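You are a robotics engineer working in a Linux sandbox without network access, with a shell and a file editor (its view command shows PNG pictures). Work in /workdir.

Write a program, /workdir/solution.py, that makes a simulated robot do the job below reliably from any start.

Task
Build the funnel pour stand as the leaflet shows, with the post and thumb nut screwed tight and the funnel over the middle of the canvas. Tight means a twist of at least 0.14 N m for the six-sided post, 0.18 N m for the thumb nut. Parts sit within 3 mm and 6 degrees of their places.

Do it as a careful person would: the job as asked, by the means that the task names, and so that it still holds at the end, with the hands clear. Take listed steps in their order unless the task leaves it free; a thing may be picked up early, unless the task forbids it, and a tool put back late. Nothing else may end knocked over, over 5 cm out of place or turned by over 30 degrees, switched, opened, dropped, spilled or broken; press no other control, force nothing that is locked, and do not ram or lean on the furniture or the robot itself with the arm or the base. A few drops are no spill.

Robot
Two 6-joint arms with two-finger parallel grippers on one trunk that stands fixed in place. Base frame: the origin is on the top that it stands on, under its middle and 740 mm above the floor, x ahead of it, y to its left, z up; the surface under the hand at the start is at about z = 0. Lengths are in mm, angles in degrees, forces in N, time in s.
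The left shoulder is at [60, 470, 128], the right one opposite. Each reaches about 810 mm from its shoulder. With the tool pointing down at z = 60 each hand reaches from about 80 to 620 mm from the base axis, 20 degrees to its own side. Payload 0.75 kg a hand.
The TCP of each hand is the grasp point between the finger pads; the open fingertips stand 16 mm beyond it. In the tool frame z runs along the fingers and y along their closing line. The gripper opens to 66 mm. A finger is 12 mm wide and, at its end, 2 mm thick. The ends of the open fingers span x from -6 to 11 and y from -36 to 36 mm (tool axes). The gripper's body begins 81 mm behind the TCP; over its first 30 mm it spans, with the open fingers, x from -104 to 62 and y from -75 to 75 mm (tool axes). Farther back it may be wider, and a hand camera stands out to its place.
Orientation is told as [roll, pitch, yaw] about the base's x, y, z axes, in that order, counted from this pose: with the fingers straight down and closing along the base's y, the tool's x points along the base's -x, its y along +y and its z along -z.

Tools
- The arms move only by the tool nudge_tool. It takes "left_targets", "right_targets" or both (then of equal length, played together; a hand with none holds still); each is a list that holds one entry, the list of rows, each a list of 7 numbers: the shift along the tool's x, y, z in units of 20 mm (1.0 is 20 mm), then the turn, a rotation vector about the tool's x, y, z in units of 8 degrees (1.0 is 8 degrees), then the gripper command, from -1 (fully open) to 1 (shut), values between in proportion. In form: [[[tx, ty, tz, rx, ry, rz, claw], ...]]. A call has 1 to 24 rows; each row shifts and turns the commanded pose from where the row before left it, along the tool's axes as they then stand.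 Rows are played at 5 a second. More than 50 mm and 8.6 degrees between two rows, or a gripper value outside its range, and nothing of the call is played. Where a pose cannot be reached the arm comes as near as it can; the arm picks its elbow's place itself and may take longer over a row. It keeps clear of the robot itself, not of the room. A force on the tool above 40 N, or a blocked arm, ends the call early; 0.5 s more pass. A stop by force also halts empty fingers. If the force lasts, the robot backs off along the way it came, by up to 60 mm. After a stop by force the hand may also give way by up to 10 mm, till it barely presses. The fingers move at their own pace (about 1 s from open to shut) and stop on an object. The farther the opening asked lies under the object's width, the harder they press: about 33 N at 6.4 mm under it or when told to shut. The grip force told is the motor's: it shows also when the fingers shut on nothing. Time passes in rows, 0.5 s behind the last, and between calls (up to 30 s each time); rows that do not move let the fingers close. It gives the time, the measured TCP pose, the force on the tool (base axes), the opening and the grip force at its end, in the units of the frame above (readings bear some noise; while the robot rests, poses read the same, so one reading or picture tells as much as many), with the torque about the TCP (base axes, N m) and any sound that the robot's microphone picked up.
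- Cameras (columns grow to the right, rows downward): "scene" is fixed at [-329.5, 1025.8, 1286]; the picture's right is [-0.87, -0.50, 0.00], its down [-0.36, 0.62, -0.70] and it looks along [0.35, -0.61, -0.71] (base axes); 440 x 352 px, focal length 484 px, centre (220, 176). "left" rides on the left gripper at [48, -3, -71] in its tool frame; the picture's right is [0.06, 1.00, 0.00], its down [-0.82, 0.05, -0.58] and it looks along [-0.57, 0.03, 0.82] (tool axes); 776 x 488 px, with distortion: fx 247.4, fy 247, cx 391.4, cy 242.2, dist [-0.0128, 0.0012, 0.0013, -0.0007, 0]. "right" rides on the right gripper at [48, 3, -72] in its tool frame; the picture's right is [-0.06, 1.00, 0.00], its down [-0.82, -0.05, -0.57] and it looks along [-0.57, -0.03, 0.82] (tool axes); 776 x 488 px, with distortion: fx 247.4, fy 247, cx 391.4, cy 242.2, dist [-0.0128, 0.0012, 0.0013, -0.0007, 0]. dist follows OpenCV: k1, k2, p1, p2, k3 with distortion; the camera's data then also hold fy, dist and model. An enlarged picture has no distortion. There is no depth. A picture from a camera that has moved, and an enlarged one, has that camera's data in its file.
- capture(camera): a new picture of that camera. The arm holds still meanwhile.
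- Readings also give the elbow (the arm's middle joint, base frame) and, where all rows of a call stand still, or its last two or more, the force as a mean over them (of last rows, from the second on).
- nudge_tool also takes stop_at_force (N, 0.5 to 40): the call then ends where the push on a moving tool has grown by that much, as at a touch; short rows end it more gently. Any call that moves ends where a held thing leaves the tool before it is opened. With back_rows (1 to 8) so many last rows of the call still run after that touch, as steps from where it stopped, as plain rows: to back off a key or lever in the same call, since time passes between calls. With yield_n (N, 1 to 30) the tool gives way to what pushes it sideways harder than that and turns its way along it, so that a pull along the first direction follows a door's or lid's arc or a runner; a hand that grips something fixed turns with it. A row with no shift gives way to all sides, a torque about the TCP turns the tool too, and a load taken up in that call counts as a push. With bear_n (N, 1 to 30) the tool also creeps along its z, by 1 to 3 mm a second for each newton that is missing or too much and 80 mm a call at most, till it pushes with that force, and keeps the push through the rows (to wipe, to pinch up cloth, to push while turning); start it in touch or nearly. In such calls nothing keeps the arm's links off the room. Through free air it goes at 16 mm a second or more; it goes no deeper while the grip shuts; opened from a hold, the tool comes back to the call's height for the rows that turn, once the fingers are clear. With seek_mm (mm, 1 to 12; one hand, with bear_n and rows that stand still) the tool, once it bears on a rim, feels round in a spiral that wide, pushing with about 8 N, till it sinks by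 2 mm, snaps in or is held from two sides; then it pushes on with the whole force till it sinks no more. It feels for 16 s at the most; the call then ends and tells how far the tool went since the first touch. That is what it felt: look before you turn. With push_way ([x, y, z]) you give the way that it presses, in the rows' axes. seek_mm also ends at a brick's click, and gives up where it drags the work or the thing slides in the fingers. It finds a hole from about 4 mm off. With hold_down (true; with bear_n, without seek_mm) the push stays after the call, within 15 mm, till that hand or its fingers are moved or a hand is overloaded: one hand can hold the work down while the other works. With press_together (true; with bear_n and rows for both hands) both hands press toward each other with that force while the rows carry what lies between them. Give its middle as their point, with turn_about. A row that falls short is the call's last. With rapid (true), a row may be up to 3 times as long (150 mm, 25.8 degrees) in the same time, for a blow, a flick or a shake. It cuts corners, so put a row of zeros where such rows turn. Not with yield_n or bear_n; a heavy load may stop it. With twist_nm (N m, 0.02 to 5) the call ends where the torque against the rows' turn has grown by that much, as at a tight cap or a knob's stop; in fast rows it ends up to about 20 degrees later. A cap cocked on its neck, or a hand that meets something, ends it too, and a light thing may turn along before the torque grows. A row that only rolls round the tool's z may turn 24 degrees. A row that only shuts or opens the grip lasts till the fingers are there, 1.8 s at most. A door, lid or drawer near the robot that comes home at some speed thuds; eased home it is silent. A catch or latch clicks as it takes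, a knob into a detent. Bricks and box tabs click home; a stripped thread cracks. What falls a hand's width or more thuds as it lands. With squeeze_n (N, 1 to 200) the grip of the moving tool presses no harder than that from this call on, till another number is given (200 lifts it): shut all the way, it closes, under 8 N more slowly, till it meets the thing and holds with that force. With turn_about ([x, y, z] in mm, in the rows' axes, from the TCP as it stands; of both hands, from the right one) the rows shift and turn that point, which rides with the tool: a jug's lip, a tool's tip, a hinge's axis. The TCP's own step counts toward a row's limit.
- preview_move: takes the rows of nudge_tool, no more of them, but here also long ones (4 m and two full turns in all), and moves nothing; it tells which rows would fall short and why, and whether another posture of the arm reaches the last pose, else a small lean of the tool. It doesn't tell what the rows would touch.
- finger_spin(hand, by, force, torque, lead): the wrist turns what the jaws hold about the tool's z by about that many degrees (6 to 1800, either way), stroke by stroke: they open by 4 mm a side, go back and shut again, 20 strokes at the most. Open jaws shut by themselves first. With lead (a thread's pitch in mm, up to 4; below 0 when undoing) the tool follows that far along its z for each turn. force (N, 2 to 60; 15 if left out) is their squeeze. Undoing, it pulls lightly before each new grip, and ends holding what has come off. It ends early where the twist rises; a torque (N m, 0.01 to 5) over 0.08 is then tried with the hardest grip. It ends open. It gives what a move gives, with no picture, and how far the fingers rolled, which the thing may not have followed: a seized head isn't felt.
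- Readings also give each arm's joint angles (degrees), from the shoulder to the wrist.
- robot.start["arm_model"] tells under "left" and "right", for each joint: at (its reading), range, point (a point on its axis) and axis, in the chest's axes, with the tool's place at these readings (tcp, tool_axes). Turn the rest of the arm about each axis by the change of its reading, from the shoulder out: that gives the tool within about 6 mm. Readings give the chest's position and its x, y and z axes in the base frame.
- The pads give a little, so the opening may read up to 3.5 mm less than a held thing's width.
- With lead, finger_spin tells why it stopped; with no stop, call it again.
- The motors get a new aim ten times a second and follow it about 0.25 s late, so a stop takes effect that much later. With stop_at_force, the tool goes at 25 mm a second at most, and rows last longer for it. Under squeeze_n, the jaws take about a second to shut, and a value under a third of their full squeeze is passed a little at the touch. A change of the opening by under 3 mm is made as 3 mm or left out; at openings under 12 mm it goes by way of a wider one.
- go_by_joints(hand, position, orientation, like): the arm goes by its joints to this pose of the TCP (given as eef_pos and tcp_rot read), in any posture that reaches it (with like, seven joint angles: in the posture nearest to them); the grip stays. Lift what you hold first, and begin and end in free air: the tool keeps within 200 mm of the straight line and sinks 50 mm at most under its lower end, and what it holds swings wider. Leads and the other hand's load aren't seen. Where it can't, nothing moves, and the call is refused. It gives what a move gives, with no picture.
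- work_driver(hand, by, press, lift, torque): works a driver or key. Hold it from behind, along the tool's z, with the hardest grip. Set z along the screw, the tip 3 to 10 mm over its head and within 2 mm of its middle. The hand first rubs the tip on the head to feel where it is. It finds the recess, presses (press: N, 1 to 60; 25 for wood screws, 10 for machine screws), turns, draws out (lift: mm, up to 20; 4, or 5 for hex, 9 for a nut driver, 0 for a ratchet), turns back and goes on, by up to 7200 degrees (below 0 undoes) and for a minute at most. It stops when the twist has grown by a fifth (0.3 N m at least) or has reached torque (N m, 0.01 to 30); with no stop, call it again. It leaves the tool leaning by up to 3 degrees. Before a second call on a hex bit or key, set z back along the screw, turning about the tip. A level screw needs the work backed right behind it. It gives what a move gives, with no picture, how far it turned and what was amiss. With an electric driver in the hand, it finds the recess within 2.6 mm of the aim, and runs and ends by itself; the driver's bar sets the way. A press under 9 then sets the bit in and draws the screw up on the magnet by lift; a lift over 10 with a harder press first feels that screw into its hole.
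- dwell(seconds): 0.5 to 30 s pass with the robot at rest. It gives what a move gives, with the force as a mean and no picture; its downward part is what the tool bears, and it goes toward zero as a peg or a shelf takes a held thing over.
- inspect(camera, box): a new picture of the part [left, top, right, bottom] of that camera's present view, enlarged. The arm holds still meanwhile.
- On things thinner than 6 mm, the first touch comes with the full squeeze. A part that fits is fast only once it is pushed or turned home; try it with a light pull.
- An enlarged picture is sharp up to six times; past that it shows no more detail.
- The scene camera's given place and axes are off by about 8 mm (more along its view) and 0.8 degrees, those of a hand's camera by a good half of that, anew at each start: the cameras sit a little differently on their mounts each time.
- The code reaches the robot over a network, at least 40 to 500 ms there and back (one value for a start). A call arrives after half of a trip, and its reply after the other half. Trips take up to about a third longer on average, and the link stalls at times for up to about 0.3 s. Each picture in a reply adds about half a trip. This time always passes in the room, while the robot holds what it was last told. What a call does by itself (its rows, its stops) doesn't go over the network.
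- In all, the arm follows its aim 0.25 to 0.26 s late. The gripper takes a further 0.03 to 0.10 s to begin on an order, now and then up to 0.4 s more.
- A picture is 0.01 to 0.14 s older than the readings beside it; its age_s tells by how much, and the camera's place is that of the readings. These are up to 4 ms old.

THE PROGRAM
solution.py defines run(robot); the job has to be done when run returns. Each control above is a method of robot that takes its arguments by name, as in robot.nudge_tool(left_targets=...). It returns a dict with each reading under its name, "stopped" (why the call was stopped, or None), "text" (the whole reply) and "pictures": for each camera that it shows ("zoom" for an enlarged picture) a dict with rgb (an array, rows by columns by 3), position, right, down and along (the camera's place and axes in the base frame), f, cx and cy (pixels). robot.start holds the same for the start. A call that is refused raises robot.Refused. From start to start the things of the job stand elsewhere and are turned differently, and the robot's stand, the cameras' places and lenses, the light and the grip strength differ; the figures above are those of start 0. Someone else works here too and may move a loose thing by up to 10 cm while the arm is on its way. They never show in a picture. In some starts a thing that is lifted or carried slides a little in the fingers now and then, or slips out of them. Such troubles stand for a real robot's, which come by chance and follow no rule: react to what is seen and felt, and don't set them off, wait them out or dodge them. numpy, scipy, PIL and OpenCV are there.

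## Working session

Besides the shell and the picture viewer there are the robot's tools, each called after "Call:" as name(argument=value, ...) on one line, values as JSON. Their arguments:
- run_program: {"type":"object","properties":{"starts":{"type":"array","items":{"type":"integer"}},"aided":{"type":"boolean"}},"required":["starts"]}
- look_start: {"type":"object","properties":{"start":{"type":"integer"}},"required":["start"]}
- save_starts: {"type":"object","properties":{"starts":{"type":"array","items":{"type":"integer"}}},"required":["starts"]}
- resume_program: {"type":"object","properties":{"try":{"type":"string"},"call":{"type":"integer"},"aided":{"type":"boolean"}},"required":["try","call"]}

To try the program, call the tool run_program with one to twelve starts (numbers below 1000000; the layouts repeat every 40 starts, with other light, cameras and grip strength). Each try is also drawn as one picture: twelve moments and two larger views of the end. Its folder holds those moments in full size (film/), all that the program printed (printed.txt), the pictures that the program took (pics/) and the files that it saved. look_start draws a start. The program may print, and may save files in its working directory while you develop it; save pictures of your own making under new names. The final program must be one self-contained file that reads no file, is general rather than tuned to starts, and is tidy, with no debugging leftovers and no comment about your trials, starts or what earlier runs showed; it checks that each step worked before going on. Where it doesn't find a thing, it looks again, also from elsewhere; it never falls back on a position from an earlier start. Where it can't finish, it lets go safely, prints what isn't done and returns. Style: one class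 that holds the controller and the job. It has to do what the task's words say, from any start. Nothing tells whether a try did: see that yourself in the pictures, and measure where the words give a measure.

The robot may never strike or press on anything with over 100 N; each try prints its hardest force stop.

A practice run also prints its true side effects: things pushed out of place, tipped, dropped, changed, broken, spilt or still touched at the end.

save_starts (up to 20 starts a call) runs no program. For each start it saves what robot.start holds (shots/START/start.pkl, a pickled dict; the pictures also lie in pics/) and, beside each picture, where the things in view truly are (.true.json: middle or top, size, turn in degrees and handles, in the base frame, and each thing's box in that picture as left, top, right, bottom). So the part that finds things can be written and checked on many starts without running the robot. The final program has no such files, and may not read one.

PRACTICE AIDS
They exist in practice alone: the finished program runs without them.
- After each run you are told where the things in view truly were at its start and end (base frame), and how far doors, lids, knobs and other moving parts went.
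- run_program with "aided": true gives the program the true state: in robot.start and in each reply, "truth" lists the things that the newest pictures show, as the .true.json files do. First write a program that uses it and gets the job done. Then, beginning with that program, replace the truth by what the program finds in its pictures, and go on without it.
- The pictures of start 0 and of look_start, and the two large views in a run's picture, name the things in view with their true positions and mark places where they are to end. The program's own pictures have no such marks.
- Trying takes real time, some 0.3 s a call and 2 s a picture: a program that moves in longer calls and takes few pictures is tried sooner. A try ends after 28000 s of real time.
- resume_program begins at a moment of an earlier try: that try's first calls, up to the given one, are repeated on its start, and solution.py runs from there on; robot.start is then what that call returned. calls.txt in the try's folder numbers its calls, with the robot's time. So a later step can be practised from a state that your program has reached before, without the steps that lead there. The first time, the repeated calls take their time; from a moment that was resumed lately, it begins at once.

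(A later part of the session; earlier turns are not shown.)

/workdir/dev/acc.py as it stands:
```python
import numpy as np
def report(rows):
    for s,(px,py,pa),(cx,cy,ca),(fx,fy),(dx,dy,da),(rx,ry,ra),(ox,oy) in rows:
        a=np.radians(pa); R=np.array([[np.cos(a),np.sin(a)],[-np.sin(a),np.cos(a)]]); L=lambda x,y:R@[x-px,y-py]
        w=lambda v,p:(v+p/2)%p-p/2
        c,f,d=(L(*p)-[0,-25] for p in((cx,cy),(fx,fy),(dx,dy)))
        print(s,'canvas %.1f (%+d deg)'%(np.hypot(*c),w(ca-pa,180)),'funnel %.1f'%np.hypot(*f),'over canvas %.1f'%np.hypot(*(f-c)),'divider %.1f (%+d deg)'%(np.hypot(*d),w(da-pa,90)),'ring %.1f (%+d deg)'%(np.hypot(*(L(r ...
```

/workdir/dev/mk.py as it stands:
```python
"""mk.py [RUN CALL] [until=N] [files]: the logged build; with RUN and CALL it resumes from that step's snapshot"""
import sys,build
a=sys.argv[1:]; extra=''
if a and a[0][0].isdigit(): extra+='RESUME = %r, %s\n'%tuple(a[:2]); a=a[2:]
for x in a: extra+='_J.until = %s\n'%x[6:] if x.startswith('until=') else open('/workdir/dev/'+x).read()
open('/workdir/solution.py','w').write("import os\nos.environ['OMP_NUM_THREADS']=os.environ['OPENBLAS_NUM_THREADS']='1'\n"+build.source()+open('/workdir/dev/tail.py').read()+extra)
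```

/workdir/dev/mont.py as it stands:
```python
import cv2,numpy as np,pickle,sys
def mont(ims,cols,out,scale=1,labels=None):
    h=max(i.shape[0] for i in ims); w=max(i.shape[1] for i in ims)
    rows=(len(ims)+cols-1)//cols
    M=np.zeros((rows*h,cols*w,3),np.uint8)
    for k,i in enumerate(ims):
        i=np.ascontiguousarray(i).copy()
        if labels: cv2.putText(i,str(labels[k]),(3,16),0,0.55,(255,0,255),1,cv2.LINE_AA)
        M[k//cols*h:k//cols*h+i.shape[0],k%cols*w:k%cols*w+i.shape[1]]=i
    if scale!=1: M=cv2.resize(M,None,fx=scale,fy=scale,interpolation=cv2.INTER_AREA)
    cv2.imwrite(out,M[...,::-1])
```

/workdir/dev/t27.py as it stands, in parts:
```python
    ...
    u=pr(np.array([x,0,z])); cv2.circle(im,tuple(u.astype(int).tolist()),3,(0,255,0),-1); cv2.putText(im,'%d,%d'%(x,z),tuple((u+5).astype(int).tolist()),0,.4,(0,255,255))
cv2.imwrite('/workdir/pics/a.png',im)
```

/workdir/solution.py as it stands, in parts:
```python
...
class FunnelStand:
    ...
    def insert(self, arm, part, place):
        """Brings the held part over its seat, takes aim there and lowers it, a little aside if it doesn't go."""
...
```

Call:
run_program(starts=[410,438,391,394,395,396,399,372,386,362,385,389])

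```text
start 410: the program ran to its end; ended at 1647 s after 928 calls; force stops 0; side effects: none; picture: runs/058_start410/film.png
truly, at the start (base frame, mm): drip pan middle [382.0, 69.0, 11.0], turned -92.0 degrees; canvas riser middle [363.0, 217.0, 21.0], turned 117.0 degrees; canvas riser middle [455.0, 354.0, 21.0], turned 90.0 degrees; canvas riser middle [397.0, 282.0, 21.0], turned -9.0 degrees; canvas riser middle [445.0, 273.0, 21.0], turned -142.0 degrees; small canvas middle [325.0, 325.0, 49.0], turned -90.0 degrees; spacer sleeve middle [431.0, -85.0, 9.0], turned -4.0 degrees; ring arm middle [331.0, -284.0, 16.0], turned -107.0 degrees; pouring funnel middle [485.0, -121.0, 43.0], turned 166.0 degrees; funnel divider middle [279.0, -113.0, 28.0], turned 61.0 degrees; six-sided post middle [432.0, -302.0, 82.0], turned 84.0 degrees; thumb nut middle [241.0, -183.0, 14.0], turned 128.0 degrees; riser board middle [365.0, 325.0, 21.0], turned -90.0 degrees; funnel board middle [351.0, -213.0, 31.0], turned -96.0 degrees; funnel stand leaflet middle [635.0, 60.0, 133.0], turned -90.0 degrees; yellow towel middle [335.0, 586.0, 22.0], its own corners [[279.0, 631.0, 1.0], [241.0, 546.0, 28.0], [267.0, 519.0, 1.0], [474.0, 524.0, 3.0]], 28% lying open
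truly, at the end (base frame, mm): drip pan middle [183.0, 30.0, 11.0], turned -84.0 degrees; canvas riser middle [129.0, -37.0, 23.0], turned 54.0 degrees; canvas riser middle [200.0, -29.0, 23.0], turned 153.0 degrees; small canvas middle [158.0, 28.0, 46.0], turned 96.0 degrees; spacer sleeve middle [263.0, 38.0, 101.0], turned 103.0 degrees; ring arm middle [203.0, 32.0, 136.0], turned -84.0 degrees; pouring funnel middle [159.0, 28.0, 121.0], turned -128.0 degrees; funnel divider middle [158.0, 28.0, 159.0], turned 96.0 degrees; six-sided post middle [263.0, 38.0, 84.0], turned 96.0 degrees; thumb nut middle [263.0, 38.0, 154.0], turned -115.0 degrees; red painting t-shirt middle [306.0, -479.0, 35.0], its own corners (two of the hem, then the upper outer ends) [[247.0, -503.0, 1.0], [297.0, -456.0, 1.0], [412.0, -489.0, 1.0], [331.0, -518.0, 1.0]], the middle of its top edge [322.0, -500.0, 77.0], 17% lying open; riser board middle [365.0, 325.0, 21.0], turned -90.0 degrees; funnel board middle [350.0, -214.0, 31.0], turned -97.0 degrees; yellow towel middle [335.0, 586.0, 22.0], its own corners [[279.0, 631.0, 1.0], [241.0, 546.0, 28.0], [267.0, 519.0, 1.0], [474.0, 524.0, 3.0]], 28% lying open
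truly, parts that move: brown carton left top flap turns from 90 (shut) to 0 (open) degrees: 0 at the start, 0 to 0 on the way, 0 at the end
The stand is built.

start 438: the program ran to its end; ended at 1731 s after 969 calls; force stops 0; side effects: none; picture: runs/058_start438/film.png
truly, at the start (base frame, mm): drip pan middle [267.0, 4.0, 11.0], turned 90.0 degrees; canvas riser middle [408.0, 414.0, 12.0], turned -156.0 degrees; canvas riser middle [399.0, 283.0, 21.0], turned 130.0 degrees; canvas riser middle [380.0, 215.0, 21.0], turned -35.0 degrees; canvas riser middle [271.0, 178.0, 21.0], turned -68.0 degrees; small canvas middle [293.0, 280.0, 49.0], turned -90.0 degrees; spacer sleeve middle [472.0, -258.0, 9.0], turned -90.0 degrees; ring arm middle [275.0, -330.0, 16.0], turned -173.0 degrees; pouring funnel middle [437.0, -156.0, 43.0], turned 89.0 degrees; funnel divider middle [297.0, -176.0, 28.0], turned -10.0 degrees; six-sided post middle [405.0, -335.0, 82.0], turned 90.0 degrees; thumb nut middle [145.0, -222.0, 8.0], turned -137.0 degrees; funnel board middle [315.0, -255.0, 31.0], turned -90.0 degrees; riser board middle [333.0, 279.0, 21.0], turned -90.0 degrees; funnel stand leaflet middle [584.0, -38.0, 133.0], turned -90.0 degrees; red painting t-shirt middle [256.0, -529.0, 35.0], its own corners (two of the hem, then the upper outer ends) [[196.0, -553.0, 1.0], [247.0, -506.0, 1.0], [362.0, -540.0, 1.0], [280.0, -568.0, 1.0]], the middle of its top edge [272.0, -550.0, 77.0], 17% lying open
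truly, at the end (base frame, mm): drip pan middle [276.0, 15.0, 11.0], turned 98.0 degrees; canvas riser middle [257.0, 73.0, 23.0], turned -14.0 degrees; canvas riser middle [274.0, -45.0, 23.0], turned 174.0 degrees; canvas riser middle [345.0, -36.0, 23.0], turned -15.0 degrees; small canvas middle [302.0, 19.0, 46.0], turned 98.0 degrees; spacer sleeve middle [197.0, 4.0, 101.0], turned 60.0 degrees; ring arm middle [256.0, 13.0, 136.0], turned 98.0 degrees; pouring funnel middle [300.0, 19.0, 121.0], turned 112.0 degrees; funnel divider middle [301.0, 19.0, 159.0], turned 98.0 degrees; six-sided post middle [197.0, 4.0, 84.0], turned -22.0 degrees; thumb nut middle [197.0, 4.0, 154.0], turned -21.0 degrees; riser board middle [333.0, 279.0, 21.0], turned -90.0 degrees; red painting t-shirt middle [256.0, -529.0, 35.0], its own corners (two of the hem, then the upper outer ends) [[196.0, -553.0, 1.0], [247.0, -506.0, 1.0], [362.0, -540.0, 1.0], [280.0, -568.0, 1.0]], the middle of its top edge [272.0, -550.0, 77.0], 17% lying open; funnel board middle [313.0, -255.0, 31.0], turned -91.0 degrees; yellow towel middle [285.0, 536.0, 22.0], its own corners [[229.0, 580.0, 1.0], [191.0, 496.0, 28.0], [217.0, 469.0, 1.0], [425.0, 474.0, 3.0]], 28% lying open
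Setback: the riser has moved
The stand is built.

start 391: the program ran to its end; ended at 1831 s after 937 calls; force stops 0; side effects: none; picture: runs/058_start391/film.png
truly, at the start (base frame, mm): drip pan middle [319.0, 6.0, 11.0], turned -83.0 degrees; canvas riser middle [379.0, 377.0, 21.0], turned -21.0 degrees; canvas riser middle [201.0, 223.0, 21.0], turned -151.0 degrees; canvas riser middle [403.0, 250.0, 21.0], turned 90.0 degrees; canvas riser middle [376.0, 300.0, 21.0], turned -63.0 degrees; small canvas middle [273.0, 279.0, 49.0], turned -90.0 degrees; spacer sleeve middle [349.0, -355.0, 31.0], turned 172.0 degrees; ring arm middle [285.0, -300.0, 16.0], turned -90.0 degrees; pouring funnel middle [437.0, -256.0, 22.0], turned 48.0 degrees; funnel divider middle [249.0, -222.0, 28.0], turned 156.0 degrees; six-sided post middle [405.0, -335.0, 82.0], turned 90.0 degrees; thumb nut middle [136.0, -242.0, 8.0], turned -97.0 degrees; funnel board middle [315.0, -255.0, 31.0], turned -90.0 degrees; funnel stand leaflet middle [590.0, -4.0, 133.0], turned -88.0 degrees; riser board middle [313.0, 279.0, 21.0], turned -90.0 degrees; red painting t-shirt middle [256.0, -529.0, 35.0], its own corners (two of the hem, then the upper outer ends) [[196.0, -553.0, 1.0], [247.0, -506.0, 1.0], [362.0, -540.0, 1.0], [280.0, -568.0, 1.0]], the middle of its top edge [272.0, -550.0, 77.0], 17% lying open
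truly, at the end (base frame, mm): drip pan middle [188.0, -12.0, 11.0], turned -99.0 degrees; canvas riser middle [208.0, 45.0, 23.0], turned 79.0 degrees; canvas riser middle [118.0, -63.0, 23.0], turned 139.0 degrees; canvas riser middle [136.0, 56.0, 23.0], turned 175.0 degrees; canvas riser middle [189.0, -73.0, 23.0], turned 141.0 degrees; small canvas middle [163.0, -9.0, 46.0], turned 81.0 degrees; spacer sleeve middle [267.0, -25.0, 101.0], turned 61.0 degrees; ring arm middle [207.0, -15.0, 136.0], turned -100.0 degrees; pouring funnel middle [164.0, -8.0, 121.0], turned 96.0 degrees; funnel divider middle [163.0, -8.0, 158.0], turned 81.0 degrees; six-sided post middle [267.0, -25.0, 84.0], turned 156.0 degrees; thumb nut middle [267.0, -25.0, 154.0], turned 90.0 degrees; riser board middle [313.0, 279.0, 21.0], turned -90.0 degrees; red painting t-shirt middle [256.0, -529.0, 35.0], its own corners (two of the hem, then the upper outer ends) [[196.0, -553.0, 1.0], [247.0, -506.0, 1.0], [362.0, -540.0, 1.0], [280.0, -568.0, 1.0]], the middle of its top edge [272.0, -550.0, 77.0], 17% lying open; funnel board middle [314.0, -255.0, 31.0], turned -90.0 degrees; yellow towel middle [285.0, 536.0, 22.0], its own corners [[229.0, 580.0, 1.0], [191.0, 496.0, 28.0], [217.0, 469.0, 1.0], [425.0, 474.0, 3.0]], 28% lying open
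The stand is built.

start 394: the program ran to its end; ended at 1820 s after 915 calls; force stops 0; side effects: none; picture: runs/058_start394/film.png
truly, at the start (base frame, mm): drip pan middle [355.0, 10.0, 11.0], turned -90.0 degrees; canvas riser middle [432.0, 369.0, 21.0], turned -138.0 degrees; canvas riser middle [455.0, 304.0, 21.0], turned 90.0 degrees; canvas riser middle [282.0, 157.0, 19.0], turned 52.0 degrees; canvas riser middle [376.0, 174.0, 21.0], turned -171.0 degrees; small canvas middle [325.0, 275.0, 49.0], turned -90.0 degrees; spacer sleeve middle [487.0, -284.0, 31.0], turned -43.0 degrees; ring arm middle [335.0, -300.0, 16.0], turned -90.0 degrees; pouring funnel middle [278.0, -157.0, 43.0], turned 92.0 degrees; funnel divider middle [352.0, -152.0, 28.0], turned 109.0 degrees; six-sided post middle [455.0, -335.0, 82.0], turned 90.0 degrees; thumb nut middle [230.0, -215.0, 8.0], turned 91.0 degrees; riser board middle [365.0, 275.0, 21.0], turned -90.0 degrees; funnel board middle [365.0, -255.0, 31.0], turned -90.0 degrees; funnel stand leaflet middle [639.0, 35.0, 133.0], turned -90.0 degrees; red painting t-shirt middle [306.0, -529.0, 35.0], its own corners (two of the hem, then the upper outer ends) [[247.0, -553.0, 1.0], [297.0, -506.0, 1.0], [412.0, -539.0, 1.0], [331.0, -568.0, 1.0]], the middle of its top edge [322.0, -550.0, 77.0], 17% lying open
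truly, at the end (base frame, mm): drip pan middle [207.0, -22.0, 11.0], turned -93.0 degrees; canvas riser middle [221.0, 37.0, 23.0], turned 41.0 degrees; canvas riser middle [215.0, -83.0, 23.0], turned 98.0 degrees; canvas riser middle [150.0, 41.0, 23.0], turned -113.0 degrees; canvas riser middle [144.0, -78.0, 23.0], turned 177.0 degrees; small canvas middle [183.0, -21.0, 46.0], turned 87.0 degrees; spacer sleeve middle [287.0, -26.0, 101.0], turned -165.0 degrees; ring arm middle [227.0, -22.0, 136.0], turned -93.0 degrees; pouring funnel middle [182.0, -19.0, 121.0], turned -134.0 degrees; funnel divider middle [182.0, -19.0, 158.0], turned -3.0 degrees; six-sided post middle [287.0, -26.0, 84.0], turned -153.0 degrees; thumb nut middle [287.0, -26.0, 154.0], turned 61.0 degrees; riser board middle [365.0, 275.0, 21.0], turned -90.0 degrees; red painting t-shirt middle [306.0, -529.0, 35.0], its own corners (two of the hem, then the upper outer ends) [[247.0, -553.0, 1.0], [297.0, -506.0, 1.0], [412.0, -539.0, 1.0], [331.0, -568.0, 1.0]], the middle of its top edge [322.0, -550.0, 77.0], 17% lying open; funnel board middle [363.0, -256.0, 31.0], turned -91.0 degrees; yellow towel middle [335.0, 536.0, 22.0], its own corners [[279.0, 581.0, 1.0], [241.0, 496.0, 28.0], [267.0, 469.0, 1.0], [474.0, 474.0, 3.0]], 28% lying open
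The stand is built.

start 395: the program ran to its end; ended at 1617 s after 975 calls; force stops 0; side effects: none; picture: runs/058_start395/film.png
truly, at the start (base frame, mm): drip pan middle [360.0, 29.0, 11.0], turned -90.0 degrees; canvas riser middle [405.0, 362.0, 21.0], turned 90.0 degrees; canvas riser middle [415.0, 182.0, 21.0], turned -33.0 degrees; canvas riser middle [351.0, 206.0, 21.0], turned 88.0 degrees; canvas riser middle [292.0, 182.0, 21.0], turned 55.0 degrees; small canvas middle [275.0, 275.0, 49.0], turned -90.0 degrees; spacer sleeve middle [247.0, -239.0, 31.0], turned 134.0 degrees; ring arm middle [283.0, -310.0, 16.0], turned -91.0 degrees; pouring funnel middle [391.0, -207.0, 49.0], turned 89.0 degrees; funnel divider middle [297.0, -143.0, 25.0], turned -140.0 degrees; six-sided post middle [403.0, -348.0, 82.0], turned 89.0 degrees; thumb nut middle [198.0, -199.0, 14.0], turned -149.0 degrees; funnel board middle [315.0, -265.0, 31.0], turned -91.0 degrees; funnel stand leaflet middle [591.0, 36.0, 133.0], turned -91.0 degrees; riser board middle [315.0, 275.0, 21.0], turned -90.0 degrees; red painting t-shirt middle [256.0, -529.0, 35.0], its own corners (two of the hem, then the upper outer ends) [[196.0, -553.0, 1.0], [247.0, -506.0, 1.0], [362.0, -540.0, 1.0], [280.0, -568.0, 1.0]], the middle of its top edge [272.0, -550.0, 77.0], 17% lying open
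truly, at the end (base frame, mm): drip pan middle [195.0, 2.0, 11.0], turned -94.0 degrees; canvas riser middle [203.0, -59.0, 23.0], turned -5.0 degrees; canvas riser middle [131.0, -54.0, 23.0], turned -99.0 degrees; small canvas middle [170.0, 3.0, 46.0], turned 87.0 degrees; spacer sleeve middle [275.0, -3.0, 101.0], turned 0.0 degrees; ring arm middle [214.0, 0.0, 136.0], turned -93.0 degrees; pouring funnel middle [171.0, 3.0, 121.0], turned -23.0 degrees; funnel divider middle [170.0, 3.0, 159.0], turned -94.0 degrees; six-sided post middle [274.0, -3.0, 84.0], turned -139.0 degrees; thumb nut middle [274.0, -3.0, 154.0], turned -34.0 degrees; riser board middle [315.0, 275.0, 21.0], turned -90.0 degrees; red painting t-shirt middle [256.0, -529.0, 35.0], its own corners (two of the hem, then the upper outer ends) [[196.0, -553.0, 1.0], [247.0, -506.0, 1.0], [362.0, -540.0, 1.0], [280.0, -568.0, 1.0]], the middle of its top edge [272.0, -550.0, 77.0], 17% lying open; funnel board middle [313.0, -267.0, 31.0], turned -92.0 degrees; yellow towel middle [285.0, 536.0, 22.0], its own corners [[229.0, 580.0, 1.0], [191.0, 496.0, 28.0], [217.0, 469.0, 1.0], [425.0, 474.0, 3.0]], 28% lying open
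Setback: the right hand lost its hold
The stand is built.

start 396: the program ran to its end; ended at 1598 s after 1014 calls; force stops 0; side effects: none; picture: runs/058_start396/film.png
truly, at the start (base frame, mm): drip pan middle [289.0, 12.0, 11.0], turned 92.0 degrees; canvas riser middle [388.0, 366.0, 21.0], turned -179.0 degrees; canvas riser middle [412.0, 245.0, 21.0], turned -101.0 degrees; canvas riser middle [282.0, 193.0, 21.0], turned 136.0 degrees; canvas riser middle [367.0, 178.0, 21.0], turned -111.0 degrees; small canvas middle [282.0, 285.0, 49.0], turned -94.0 degrees; spacer sleeve middle [261.0, -217.0, 31.0], turned 58.0 degrees; ring arm middle [285.0, -324.0, 16.0], turned -89.0 degrees; pouring funnel middle [432.0, -164.0, 22.0], turned 147.0 degrees; funnel divider middle [331.0, -209.0, 28.0], turned -37.0 degrees; six-sided post middle [406.0, -357.0, 82.0], turned 91.0 degrees; thumb nut middle [213.0, -212.0, 14.0], turned -97.0 degrees; funnel stand leaflet middle [592.0, 7.0, 133.0], turned -92.0 degrees; funnel board middle [315.0, -278.0, 31.0], turned -89.0 degrees; riser board middle [322.0, 283.0, 21.0], turned -94.0 degrees; red painting t-shirt middle [256.0, -529.0, 35.0], its own corners (two of the hem, then the upper outer ends) [[196.0, -553.0, 1.0], [247.0, -506.0, 1.0], [362.0, -540.0, 1.0], [280.0, -568.0, 1.0]], the middle of its top edge [272.0, -550.0, 77.0], 17% lying open
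truly, at the end (base frame, mm): drip pan middle [267.0, 10.0, 11.0], turned 100.0 degrees; canvas riser middle [246.0, 67.0, 23.0], turned -170.0 degrees; canvas riser middle [266.0, -51.0, 23.0], turned 73.0 degrees; canvas riser middle [337.0, -39.0, 23.0], turned -34.0 degrees; small canvas middle [291.0, 13.0, 46.0], turned 100.0 degrees; spacer sleeve middle [187.0, -4.0, 101.0], turned -143.0 degrees; ring arm middle [247.0, 7.0, 136.0], turned 101.0 degrees; pouring funnel middle [291.0, 15.0, 121.0], turned 17.0 degrees; funnel divider middle [290.0, 15.0, 158.0], turned 9.0 degrees; six-sided post middle [188.0, -4.0, 84.0], turned -20.0 degrees; thumb nut middle [188.0, -4.0, 154.0], turned -87.0 degrees; riser board middle [322.0, 283.0, 21.0], turned -94.0 degrees; red painting t-shirt middle [256.0, -529.0, 35.0], its own corners (two of the hem, then the upper outer ends) [[196.0, -553.0, 1.0], [247.0, -506.0, 1.0], [362.0, -540.0, 1.0], [280.0, -568.0, 1.0]], the middle of its top edge [272.0, -550.0, 77.0], 17% lying open; funnel board middle [312.0, -280.0, 31.0], turned -90.0 degrees; yellow towel middle [285.0, 536.0, 22.0], its own corners [[229.0, 580.0, 1.0], [191.0, 496.0, 28.0], [217.0, 469.0, 1.0], [425.0, 474.0, 3.0]], 28% lying open
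The stand is built.

start 399: the program ran to its end; ended at 1730 s after 1088 calls; force stops 0; side effects: none; picture: runs/058_start399/film.png
truly, at the start (base frame, mm): drip pan middle [305.0, 10.0, 11.0], turned -90.0 degrees; canvas riser middle [352.0, 229.0, 21.0], turned -71.0 degrees; canvas riser middle [393.0, 322.0, 21.0], turned 126.0 degrees; canvas riser middle [358.0, 174.0, 21.0], turned 178.0 degrees; canvas riser middle [211.0, 177.0, 21.0], turned 51.0 degrees; small canvas middle [275.0, 275.0, 49.0], turned -90.0 degrees; spacer sleeve middle [416.0, -262.0, 31.0], turned 179.0 degrees; ring arm middle [285.0, -300.0, 16.0], turned -90.0 degrees; pouring funnel middle [439.0, -111.0, 20.0], turned 169.0 degrees; funnel divider middle [288.0, -225.0, 28.0], turned -118.0 degrees; six-sided post middle [405.0, -335.0, 82.0], turned 90.0 degrees; thumb nut middle [183.0, -232.0, 11.0], turned -86.0 degrees; funnel stand leaflet middle [585.0, 10.0, 133.0], turned -90.0 degrees; funnel board middle [315.0, -255.0, 31.0], turned -90.0 degrees; riser board middle [315.0, 275.0, 21.0], turned -90.0 degrees; red painting t-shirt middle [256.0, -529.0, 35.0], its own corners (two of the hem, then the upper outer ends) [[197.0, -553.0, 1.0], [247.0, -506.0, 1.0], [362.0, -539.0, 1.0], [281.0, -568.0, 1.0]], the middle of its top edge [272.0, -550.0, 77.0], 17% lying open
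truly, at the end (base frame, mm): drip pan middle [186.0, -17.0, 11.0], turned -97.0 degrees; canvas riser middle [119.0, -70.0, 23.0], turned 31.0 degrees; canvas riser middle [190.0, -77.0, 23.0], turned 136.0 degrees; small canvas middle [161.0, -14.0, 46.0], turned 82.0 degrees; spacer sleeve middle [266.0, -27.0, 101.0], turned -3.0 degrees; ring arm middle [206.0, -20.0, 136.0], turned -96.0 degrees; pouring funnel middle [161.0, -14.0, 121.0], turned -15.0 degrees; funnel divider middle [162.0, -15.0, 158.0], turned -8.0 degrees; six-sided post middle [266.0, -27.0, 84.0], turned -141.0 degrees; thumb nut middle [266.0, -27.0, 154.0], turned 48.0 degrees; riser board middle [315.0, 275.0, 21.0], turned -90.0 degrees; red painting t-shirt middle [256.0, -529.0, 35.0], its own corners (two of the hem, then the upper outer ends) [[197.0, -553.0, 1.0], [247.0, -506.0, 1.0], [362.0, -539.0, 1.0], [281.0, -568.0, 1.0]], the middle of its top edge [272.0, -550.0, 77.0], 17% lying open; funnel board middle [314.0, -256.0, 31.0], turned -90.0 degrees; yellow towel middle [285.0, 536.0, 22.0], its own corners [[229.0, 581.0, 1.0], [191.0, 496.0, 28.0], [217.0, 469.0, 1.0], [424.0, 474.0, 3.0]], 28% lying open
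Setback: the nut won't go on
The stand is built.

start 372: the program ran to its end; ended at 1513 s after 883 calls; force stops 0; side effects: none; picture: runs/058_start372/film.png
truly, at the start (base frame, mm): drip pan middle [308.0, -38.0, 11.0], turned 99.0 degrees; canvas riser middle [458.0, 292.0, 21.0], turned -124.0 degrees; canvas riser middle [402.0, 182.0, 21.0], turned 53.0 degrees; canvas riser middle [455.0, 151.0, 21.0], turned 116.0 degrees; canvas riser middle [262.0, 171.0, 21.0], turned 175.0 degrees; small canvas middle [325.0, 225.0, 49.0], turned -90.0 degrees; spacer sleeve middle [517.0, -340.0, 9.0], turned -94.0 degrees; ring arm middle [331.0, -395.0, 16.0], turned -113.0 degrees; pouring funnel middle [440.0, -245.0, 49.0], turned 90.0 degrees; funnel divider middle [360.0, -297.0, 28.0], turned 113.0 degrees; six-sided post middle [455.0, -385.0, 82.0], turned 90.0 degrees; thumb nut middle [284.0, -290.0, 14.0], turned 61.0 degrees; riser board middle [365.0, 225.0, 21.0], turned -90.0 degrees; funnel board middle [365.0, -305.0, 31.0], turned -90.0 degrees; funnel stand leaflet middle [634.0, -52.0, 133.0], turned -92.0 degrees; red painting t-shirt middle [306.0, -579.0, 35.0], its own corners (two of the hem, then the upper outer ends) [[246.0, -603.0, 1.0], [297.0, -556.0, 1.0], [412.0, -590.0, 1.0], [330.0, -618.0, 1.0]], the middle of its top edge [322.0, -600.0, 77.0], 17% lying open
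truly, at the end (base frame, mm): drip pan middle [268.0, -9.0, 11.0], turned 91.0 degrees; canvas riser middle [258.0, -70.0, 23.0], turned -37.0 degrees; canvas riser middle [330.0, -69.0, 23.0], turned 143.0 degrees; canvas riser middle [256.0, 50.0, 23.0], turned -158.0 degrees; canvas riser middle [328.0, 51.0, 23.0], turned 174.0 degrees; small canvas middle [294.0, -9.0, 46.0], turned 91.0 degrees; spacer sleeve middle [188.0, -11.0, 101.0], turned 128.0 degrees; ring arm middle [248.0, -9.0, 136.0], turned 91.0 degrees; pouring funnel middle [294.0, -8.0, 121.0], turned 105.0 degrees; funnel divider middle [294.0, -8.0, 159.0], turned -90.0 degrees; six-sided post middle [188.0, -11.0, 84.0], turned 46.0 degrees; thumb nut middle [188.0, -11.0, 154.0], turned 125.0 degrees; yellow towel middle [335.0, 486.0, 22.0], its own corners [[279.0, 530.0, 1.0], [241.0, 446.0, 28.0], [267.0, 419.0, 1.0], [475.0, 424.0, 3.0]], 28% lying open; riser board middle [365.0, 226.0, 21.0], turned -90.0 degrees; funnel board middle [363.0, -305.0, 31.0], turned -90.0 degrees; red painting t-shirt middle [306.0, -579.0, 35.0], its own corners (two of the hem, then the upper outer ends) [[246.0, -603.0, 1.0], [297.0, -556.0, 1.0], [412.0, -590.0, 1.0], [330.0, -618.0, 1.0]], the middle of its top edge [322.0, -600.0, 77.0], 17% lying open
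The stand is built.

start 386: the program ran to its end; ended at 1554 s after 891 calls; force stops 0; side effects: none; picture: runs/058_start386/film.png
truly, at the start (base frame, mm): drip pan middle [319.0, -51.0, 11.0], turned 8.0 degrees; canvas riser middle [401.0, 302.0, 21.0], turned 93.0 degrees; canvas riser middle [358.0, 147.0, 21.0], turned 59.0 degrees; canvas riser middle [401.0, 205.0, 21.0], turned -85.0 degrees; canvas riser middle [411.0, 129.0, 21.0], turned 93.0 degrees; small canvas middle [276.0, 208.0, 49.0], turned -87.0 degrees; spacer sleeve middle [402.0, -337.0, 31.0], turned 92.0 degrees; ring arm middle [283.0, -362.0, 16.0], turned -88.0 degrees; pouring funnel middle [384.0, -253.0, 49.0], turned 92.0 degrees; funnel divider middle [299.0, -256.0, 28.0], turned 112.0 degrees; six-sided post middle [404.0, -392.0, 82.0], turned 92.0 degrees; thumb nut middle [195.0, -253.0, 14.0], turned 166.0 degrees; riser board middle [316.0, 210.0, 21.0], turned -87.0 degrees; funnel stand leaflet middle [576.0, -36.0, 133.0], turned -88.0 degrees; funnel board middle [312.0, -315.0, 31.0], turned -88.0 degrees
truly, at the end (base frame, mm): drip pan middle [213.0, -59.0, 11.0], turned 17.0 degrees; canvas riser middle [153.0, -65.0, 23.0], turned -73.0 degrees; canvas riser middle [289.0, -100.0, 23.0], turned -177.0 degrees; canvas riser middle [267.0, -31.0, 23.0], turned 121.0 degrees; canvas riser middle [173.0, -135.0, 23.0], turned 157.0 degrees; small canvas middle [219.0, -82.0, 46.0], turned -164.0 degrees; spacer sleeve middle [190.0, 18.0, 101.0], turned 56.0 degrees; ring arm middle [208.0, -39.0, 136.0], turned 17.0 degrees; pouring funnel middle [220.0, -81.0, 121.0], turned 134.0 degrees; funnel divider middle [219.0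, -81.0, 158.0], turned 106.0 degrees; six-sided post middle [190.0, 18.0, 84.0], turned -73.0 degrees; thumb nut middle [190.0, 18.0, 154.0], turned 27.0 degrees; funnel board middle [308.0, -317.0, 31.0], turned -89.0 degrees; yellow towel middle [285.0, 486.0, 22.0], its own corners [[229.0, 531.0, 1.0], [191.0, 446.0, 28.0], [217.0, 419.0, 1.0], [424.0, 424.0, 3.0]], 28% lying open; riser board middle [314.0, 215.0, 21.0], turned -86.0 degrees; red painting t-shirt middle [256.0, -579.0, 35.0], its own corners (two of the hem, then the upper outer ends) [[197.0, -603.0, 1.0], [247.0, -556.0, 1.0], [362.0, -589.0, 1.0], [281.0, -618.0, 1.0]], the middle of its top edge [272.0, -600.0, 77.0], 17% lying open
The stand is built.

start 362: the program ran to its end; ended at 1612 s after 872 calls; force stops 0; side effects: none; picture: runs/058_start362/film.png
truly, at the start (base frame, mm): drip pan middle [305.0, 10.0, 11.0], turned -90.0 degrees; canvas riser middle [233.0, 168.0, 21.0], turned -152.0 degrees; canvas riser middle [331.0, 141.0, 12.0], turned 0.0 degrees; canvas riser middle [392.0, 276.0, 21.0], turned 80.0 degrees; canvas riser middle [342.0, 226.0, 21.0], turned 100.0 degrees; small canvas middle [275.0, 275.0, 49.0], turned -90.0 degrees; spacer sleeve middle [435.0, -288.0, 31.0], turned -31.0 degrees; ring arm middle [285.0, -300.0, 16.0], turned -90.0 degrees; pouring funnel middle [431.0, -154.0, 43.0], turned -74.0 degrees; funnel divider middle [330.0, -164.0, 28.0], turned -59.0 degrees; six-sided post middle [405.0, -335.0, 82.0], turned 90.0 degrees; thumb nut middle [211.0, -240.0, 14.0], turned 13.0 degrees; funnel board middle [315.0, -255.0, 31.0], turned -90.0 degrees; riser board middle [315.0, 275.0, 21.0], turned -90.0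 degrees; funnel stand leaflet middle [588.0, 4.0, 133.0], turned -88.0 degrees; red painting t-shirt middle [256.0, -529.0, 35.0], its own corners (two of the hem, then the upper outer ends) [[196.0, -553.0, 1.0], [247.0, -506.0, 1.0], [362.0, -540.0, 1.0], [280.0, -568.0, 1.0]], the middle of its top edge [272.0, -550.0, 77.0], 17% lying open
truly, at the end (base frame, mm): drip pan middle [192.0, -16.0, 11.0], turned -95.0 degrees; canvas riser middle [137.0, 49.0, 23.0], turned 37.0 degrees; canvas riser middle [209.0, 43.0, 23.0], turned 150.0 degrees; canvas riser middle [199.0, -77.0, 23.0], turned -49.0 degrees; canvas riser middle [126.0, -71.0, 23.0], turned -140.0 degrees; small canvas middle [168.0, -14.0, 46.0], turned 85.0 degrees; spacer sleeve middle [272.0, -24.0, 101.0], turned -132.0 degrees; ring arm middle [212.0, -18.0, 136.0], turned -95.0 degrees; pouring funnel middle [168.0, -15.0, 121.0], turned -77.0 degrees; funnel divider middle [168.0, -15.0, 158.0], turned -95.0 degrees; six-sided post middle [272.0, -23.0, 84.0], turned 40.0 degrees; thumb nut middle [272.0, -23.0, 154.0], turned -127.0 degrees; riser board middle [315.0, 275.0, 21.0], turned -90.0 degrees; red painting t-shirt middle [256.0, -529.0, 35.0], its own corners (two of the hem, then the upper outer ends) [[196.0, -553.0, 1.0], [247.0, -506.0, 1.0], [362.0, -540.0, 1.0], [280.0, -568.0, 1.0]], the middle of its top edge [272.0, -550.0, 77.0], 17% lying open; funnel board middle [314.0, -255.0, 31.0], turned -90.0 degrees; yellow towel middle [285.0, 536.0, 22.0], its own corners [[229.0, 580.0, 1.0], [191.0, 496.0, 28.0], [217.0, 469.0, 1.0], [425.0, 474.0, 3.0]], 28% lying open
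The stand is built.

start 385: the program ran to its end; ended at 1809 s after 959 calls; force stops 0; side effects: none; picture: runs/058_start385/film.png
truly, at the start (base frame, mm): drip pan middle [360.0, 2.0, 11.0], turned -91.0 degrees; canvas riser middle [448.0, 304.0, 21.0], turned 75.0 degrees; canvas riser middle [352.0, 157.0, 12.0], turned -169.0 degrees; canvas riser middle [464.0, 350.0, 21.0], turned 1.0 degrees; canvas riser middle [427.0, 248.0, 21.0], turned 42.0 degrees; small canvas middle [331.0, 296.0, 49.0], turned -96.0 degrees; spacer sleeve middle [458.0, -285.0, 31.0], turned 90.0 degrees; ring arm middle [337.0, -305.0, 16.0], turned -90.0 degrees; pouring funnel middle [443.0, -200.0, 49.0], turned 90.0 degrees; funnel divider middle [359.0, -159.0, 28.0], turned -100.0 degrees; six-sided post middle [457.0, -340.0, 82.0], turned 90.0 degrees; thumb nut middle [195.0, -186.0, 8.0], turned -62.0 degrees; funnel board middle [368.0, -260.0, 31.0], turned -90.0 degrees; riser board middle [371.0, 291.0, 21.0], turned -96.0 degrees; funnel stand leaflet middle [630.0, 27.0, 133.0], turned -93.0 degrees; red painting t-shirt middle [306.0, -529.0, 35.0], its own corners (two of the hem, then the upper outer ends) [[246.0, -553.0, 1.0], [297.0, -506.0, 1.0], [412.0, -540.0, 1.0], [330.0, -568.0, 1.0]], the middle of its top edge [322.0, -550.0, 77.0], 17% lying open
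truly, at the end (base frame, mm): drip pan middle [201.0, -25.0, 11.0], turned -93.0 degrees; canvas riser middle [143.0, 37.0, 23.0], turned -47.0 degrees; canvas riser middle [214.0, 34.0, 23.0], turned 5.0 degrees; canvas riser middle [138.0, -82.0, 23.0], turned 125.0 degrees; canvas riser middle [209.0, -86.0, 23.0], turned 126.0 degrees; small canvas middle [177.0, -23.0, 46.0], turned 87.0 degrees; spacer sleeve middle [281.0, -28.0, 101.0], turned 64.0 degrees; ring arm middle [221.0, -25.0, 136.0], turned -93.0 degrees; pouring funnel middle [176.0, -22.0, 121.0], turned 133.0 degrees; funnel divider middle [175.0, -22.0, 159.0], turned -93.0 degrees; six-sided post middle [281.0, -28.0, 84.0], turned -152.0 degrees; thumb nut middle [281.0, -28.0, 154.0], turned 128.0 degrees; riser board middle [371.0, 291.0, 21.0], turned -96.0 degrees; red painting t-shirt middle [306.0, -529.0, 35.0], its own corners (two of the hem, then the upper outer ends) [[246.0, -553.0, 1.0], [297.0, -506.0, 1.0], [412.0, -540.0, 1.0], [330.0, -568.0, 1.0]], the middle of its top edge [322.0, -550.0, 77.0], 17% lying open; funnel board middle [364.0, -261.0, 31.0], turned -91.0 degrees; yellow towel middle [335.0, 536.0, 22.0], its own corners [[279.0, 580.0, 1.0], [241.0, 496.0, 28.0], [267.0, 469.0, 1.0], [475.0, 474.0, 3.0]], 28% lying open
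The stand is built.

start 389: the program ran to its end; ended at 1811 s after 948 calls; force stops 0; side effects: none; picture: runs/058_start389/film.png
truly, at the start (base frame, mm): drip pan middle [335.0, -1.0, 11.0], turned -8.0 degrees; canvas riser middle [379.0, 374.0, 21.0], turned -16.0 degrees; canvas riser middle [201.0, 234.0, 21.0], turned 57.0 degrees; canvas riser middle [405.0, 260.0, 21.0], turned 94.0 degrees; canvas riser middle [372.0, 197.0, 21.0], turned -13.0 degrees; small canvas middle [273.0, 279.0, 49.0], turned -86.0 degrees; spacer sleeve middle [464.0, -166.0, 14.0], turned 85.0 degrees; ring arm middle [285.0, -300.0, 16.0], turned -90.0 degrees; pouring funnel middle [390.0, -195.0, 49.0], turned 90.0 degrees; funnel divider middle [299.0, -175.0, 28.0], turned -100.0 degrees; six-sided post middle [405.0, -335.0, 82.0], turned 90.0 degrees; thumb nut middle [229.0, -223.0, 14.0], turned 118.0 degrees; funnel board middle [315.0, -255.0, 31.0], turned -90.0 degrees; riser board middle [313.0, 282.0, 21.0], turned -86.0 degrees; funnel stand leaflet middle [584.0, -31.0, 133.0], turned -90.0 degrees; red painting t-shirt middle [256.0, -529.0, 35.0], its own corners (two of the hem, then the upper outer ends) [[196.0, -553.0, 1.0], [247.0, -506.0, 1.0], [362.0, -540.0, 1.0], [280.0, -568.0, 1.0]], the middle of its top edge [272.0, -550.0, 77.0], 17% lying open
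truly, at the end (base frame, mm): drip pan middle [195.0, -25.0, 11.0], turned 5.0 degrees; canvas riser middle [135.0, -20.0, 23.0], turned -18.0 degrees; canvas riser middle [261.0, -81.0, 23.0], turned -17.0 degrees; canvas riser middle [254.0, -9.0, 23.0], turned 149.0 degrees; canvas riser middle [141.0, -91.0, 23.0], turned 96.0 degrees; small canvas middle [197.0, -51.0, 46.0], turned 6.0 degrees; spacer sleeve middle [188.0, 54.0, 101.0], turned -18.0 degrees; ring arm middle [194.0, -6.0, 136.0], turned 6.0 degrees; pouring funnel middle [198.0, -50.0, 121.0], turned -109.0 degrees; funnel divider middle [199.0, -49.0, 159.0], turned -175.0 degrees; six-sided post middle [188.0, 54.0, 84.0], turned 50.0 degrees; thumb nut middle [188.0, 54.0, 154.0], turned 33.0 degrees; riser board middle [313.0, 280.0, 21.0], turned -85.0 degrees; red painting t-shirt middle [256.0, -529.0, 35.0], its own corners (two of the hem, then the upper outer ends) [[196.0, -553.0, 1.0], [247.0, -506.0, 1.0], [362.0, -540.0, 1.0], [280.0, -568.0, 1.0]], the middle of its top edge [272.0, -550.0, 77.0], 17% lying open; funnel board middle [313.0, -256.0, 31.0], turned -90.0 degrees; yellow towel middle [285.0, 536.0, 22.0], its own corners [[229.0, 580.0, 1.0], [191.0, 496.0, 28.0], [217.0, 469.0, 1.0], [425.0, 474.0, 3.0]], 28% lying open
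The stand is built.
```

```bash
cd /workdir; python - <<'E'
import sys; sys.path.insert(0,'dev')
from acc import report
report([
(410,(183,30,-84),(158,28,96),(159,28),(158,28,96),(203,32,-84),(263,38)),
(438,(276,15,98),(302,19,98),(300,19),(301,19,98),(256,13,98),(197,4)),
(391,(188,-12,-99),(163,-9,81),(164,-8),(163,-8,81),(207,-15,-100),(267,-25)),
(394,(207,-22,-93),(183,-21,87),(182,-19),(182,-19,-3),(227,-22,-93),(287,-26)),
(395,(195,2,-94),(170,3,87),(171,3),(170,3,-94),(214,0,-93),(274,-3)),
(396,(267,10,100),(291,13,100),(291,15),(290,15,9),(247,7,101),(188,-4)),
(399,(186,-17,-97),(161,-14,82),(161,-14),(162,-15,-8),(206,-20,-96),(266,-27)),
(372,(268,-9,91),(294,-9,91),(294,-8),(294,-8,-90),(248,-9,91),(188,-11)),
(386,(213,-59,17),(219,-82,-164),(220,-81),(219,-81,106),(208,-39,17),(190,18)),
(362,(192,-16,-95),(168,-14,85),(168,-15),(168,-15,-95),(212,-18,-95),(272,-23)),
(385,(201,-25,-93),(177,-23,87),(176,-22),(175,-22,-93),(221,-25,-93),(281,-28)),
(389,(195,-25,5),(197,-51,6),(198,-50),(199,-49,-175),(194,-6,6),(188,54)),
])
from mont import mont
import cv2,glob
S=[410,438,391,394,395,396,399,372,386,362,385,389]
ims=[]
for s in S:
    im=cv2.imread(sorted(glob.glob('runs/058_start%d/film/11_*.png'%s))[0])[...,::-1]; k=400/im.shape[1]; ims.append(cv2.resize(im,None,fx=k,fy=k,interpolation=cv2.INTER_AREA))
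mont(ims,4,'pics/a.png',labels=S)
E
cmp solution.py solution_058.py; cmp solution.py runs/058_start389/solution.py
```

```text
410 canvas 0.6 (+0 deg) funnel 1.1 over canvas 1.0 divider 0.6 (+0 deg) ring 0.1 (+0 deg) post 0.6 div local [-0.6 -0.1] canvas local [-0.6 -0.1]
438 canvas 1.3 (+0 deg) funnel 0.9 over canvas 2.0 divider 0.6 (+0 deg) ring 0.8 (+0 deg) post 0.3 div local [ 0.5 -0.3] canvas local [ 0.3 -1.3]
391 canvas 1.0 (+0 deg) funnel 0.7 over canvas 1.4 divider 0.3 (+0 deg) ring 0.8 (-1 deg) post 0.5 div local [-0.  -0.3] canvas local [ 0.9 -0.2]
394 canvas 1.0 (+0 deg) funnel 1.7 over canvas 2.2 divider 1.7 (+0 deg) ring 1.0 (+0 deg) post 0.2 div local [-1.7 -0.1] canvas local [0.3 1. ]
395 canvas 0.7 (+1 deg) funnel 1.2 over canvas 1.0 divider 0.7 (+0 deg) ring 1.1 (+1 deg) post 1.0 div local [ 0.7 -0. ] canvas local [ 0.7 -0. ]
396 canvas 1.5 (+0 deg) funnel 0.9 over canvas 2.0 divider 1.7 (-1 deg) ring 0.6 (+1 deg) post 0.2 div local [0.9 1.5] canvas local [-1.2  0.8]
399 canvas 0.2 (-1 deg) funnel 0.2 over canvas 0.0 divider 1.3 (-1 deg) ring 0.6 (+1 deg) post 0.6 div local [0.9 0.9] canvas local [ 0.1 -0.2]
372 canvas 1.1 (+0 deg) funnel 1.2 over canvas 1.0 divider 1.2 (-1 deg) ring 0.3 (+0 deg) post 0.6 div local [ 0.5 -1. ] canvas local [-0.5 -1. ]
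386 canvas 1.6 (-1 deg) funnel 1.9 over canvas 1.4 divider 2.3 (-1 deg) ring 1.2 (+0 deg) post 0.6 div local [-0.7  2.2] canvas local [-1.   1.3]
362 canvas 0.9 (+0 deg) funnel 1.5 over canvas 1.0 divider 1.5 (+0 deg) ring 0.3 (+0 deg) post 0.3 div local [1.1 1. ] canvas local [0.1 0.9]
385 canvas 1.2 (+0 deg) funnel 1.7 over canvas 1.4 divider 2.0 (+0 deg) ring 1.0 (+0 deg) post 1.2 div local [-1.6 -1.1] canvas local [-0.7  0.9]
389 canvas 1.1 (+1 deg) funnel 0.8 over canvas 1.4 divider 2.0 (+0 deg) ring 1.2 (+1 deg) post 0.7 div local [1.9 0.7] canvas local [-0.3 -1.1]
```

View /workdir/pics/a.png

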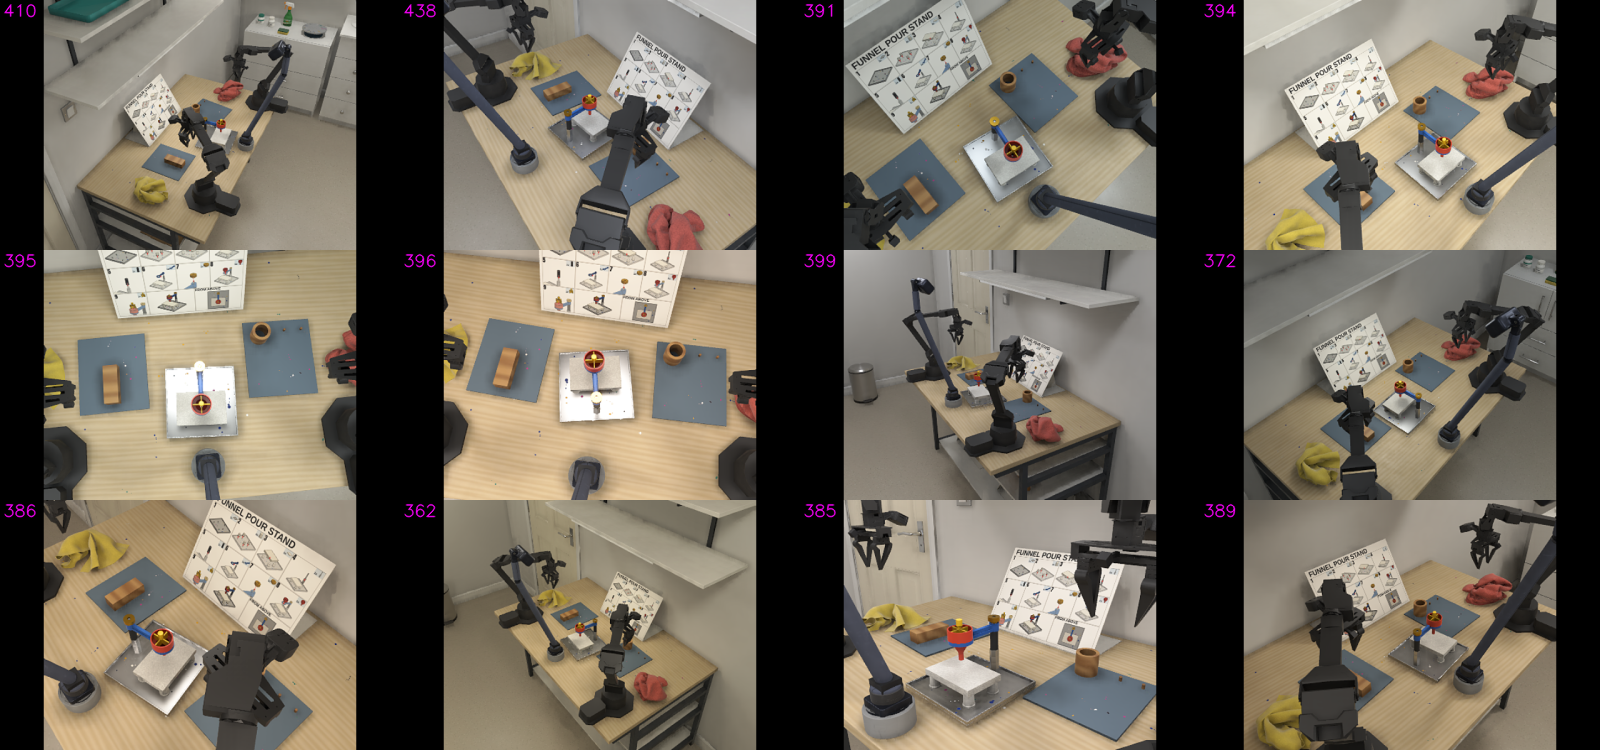

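```bash
cd /workdir; python - <<'E'
import sys; sys.path.insert(0,'dev')
from mont import mont
import cv2,glob,re
fs=glob.glob('runs/058_start395/pics/*_zoom.png')
num=lambda f:int(f.split('/')[-1].split('_')[0])
sel=sorted(fs,key=num); print(len(sel))
ims=[]
for f in sel:
    im=cv2.imread(f)[...,::-1]; s=min(130/im.shape[1],110/im.shape[0]); ims.append(cv2.resize(im,None,fx=s,fy=s,interpolation=cv2.INTER_AREA))
mont(ims,13,'pics/a.png',labels=[num(f) for f in sel])
E
python dev/mk.py
```

```text
94
```

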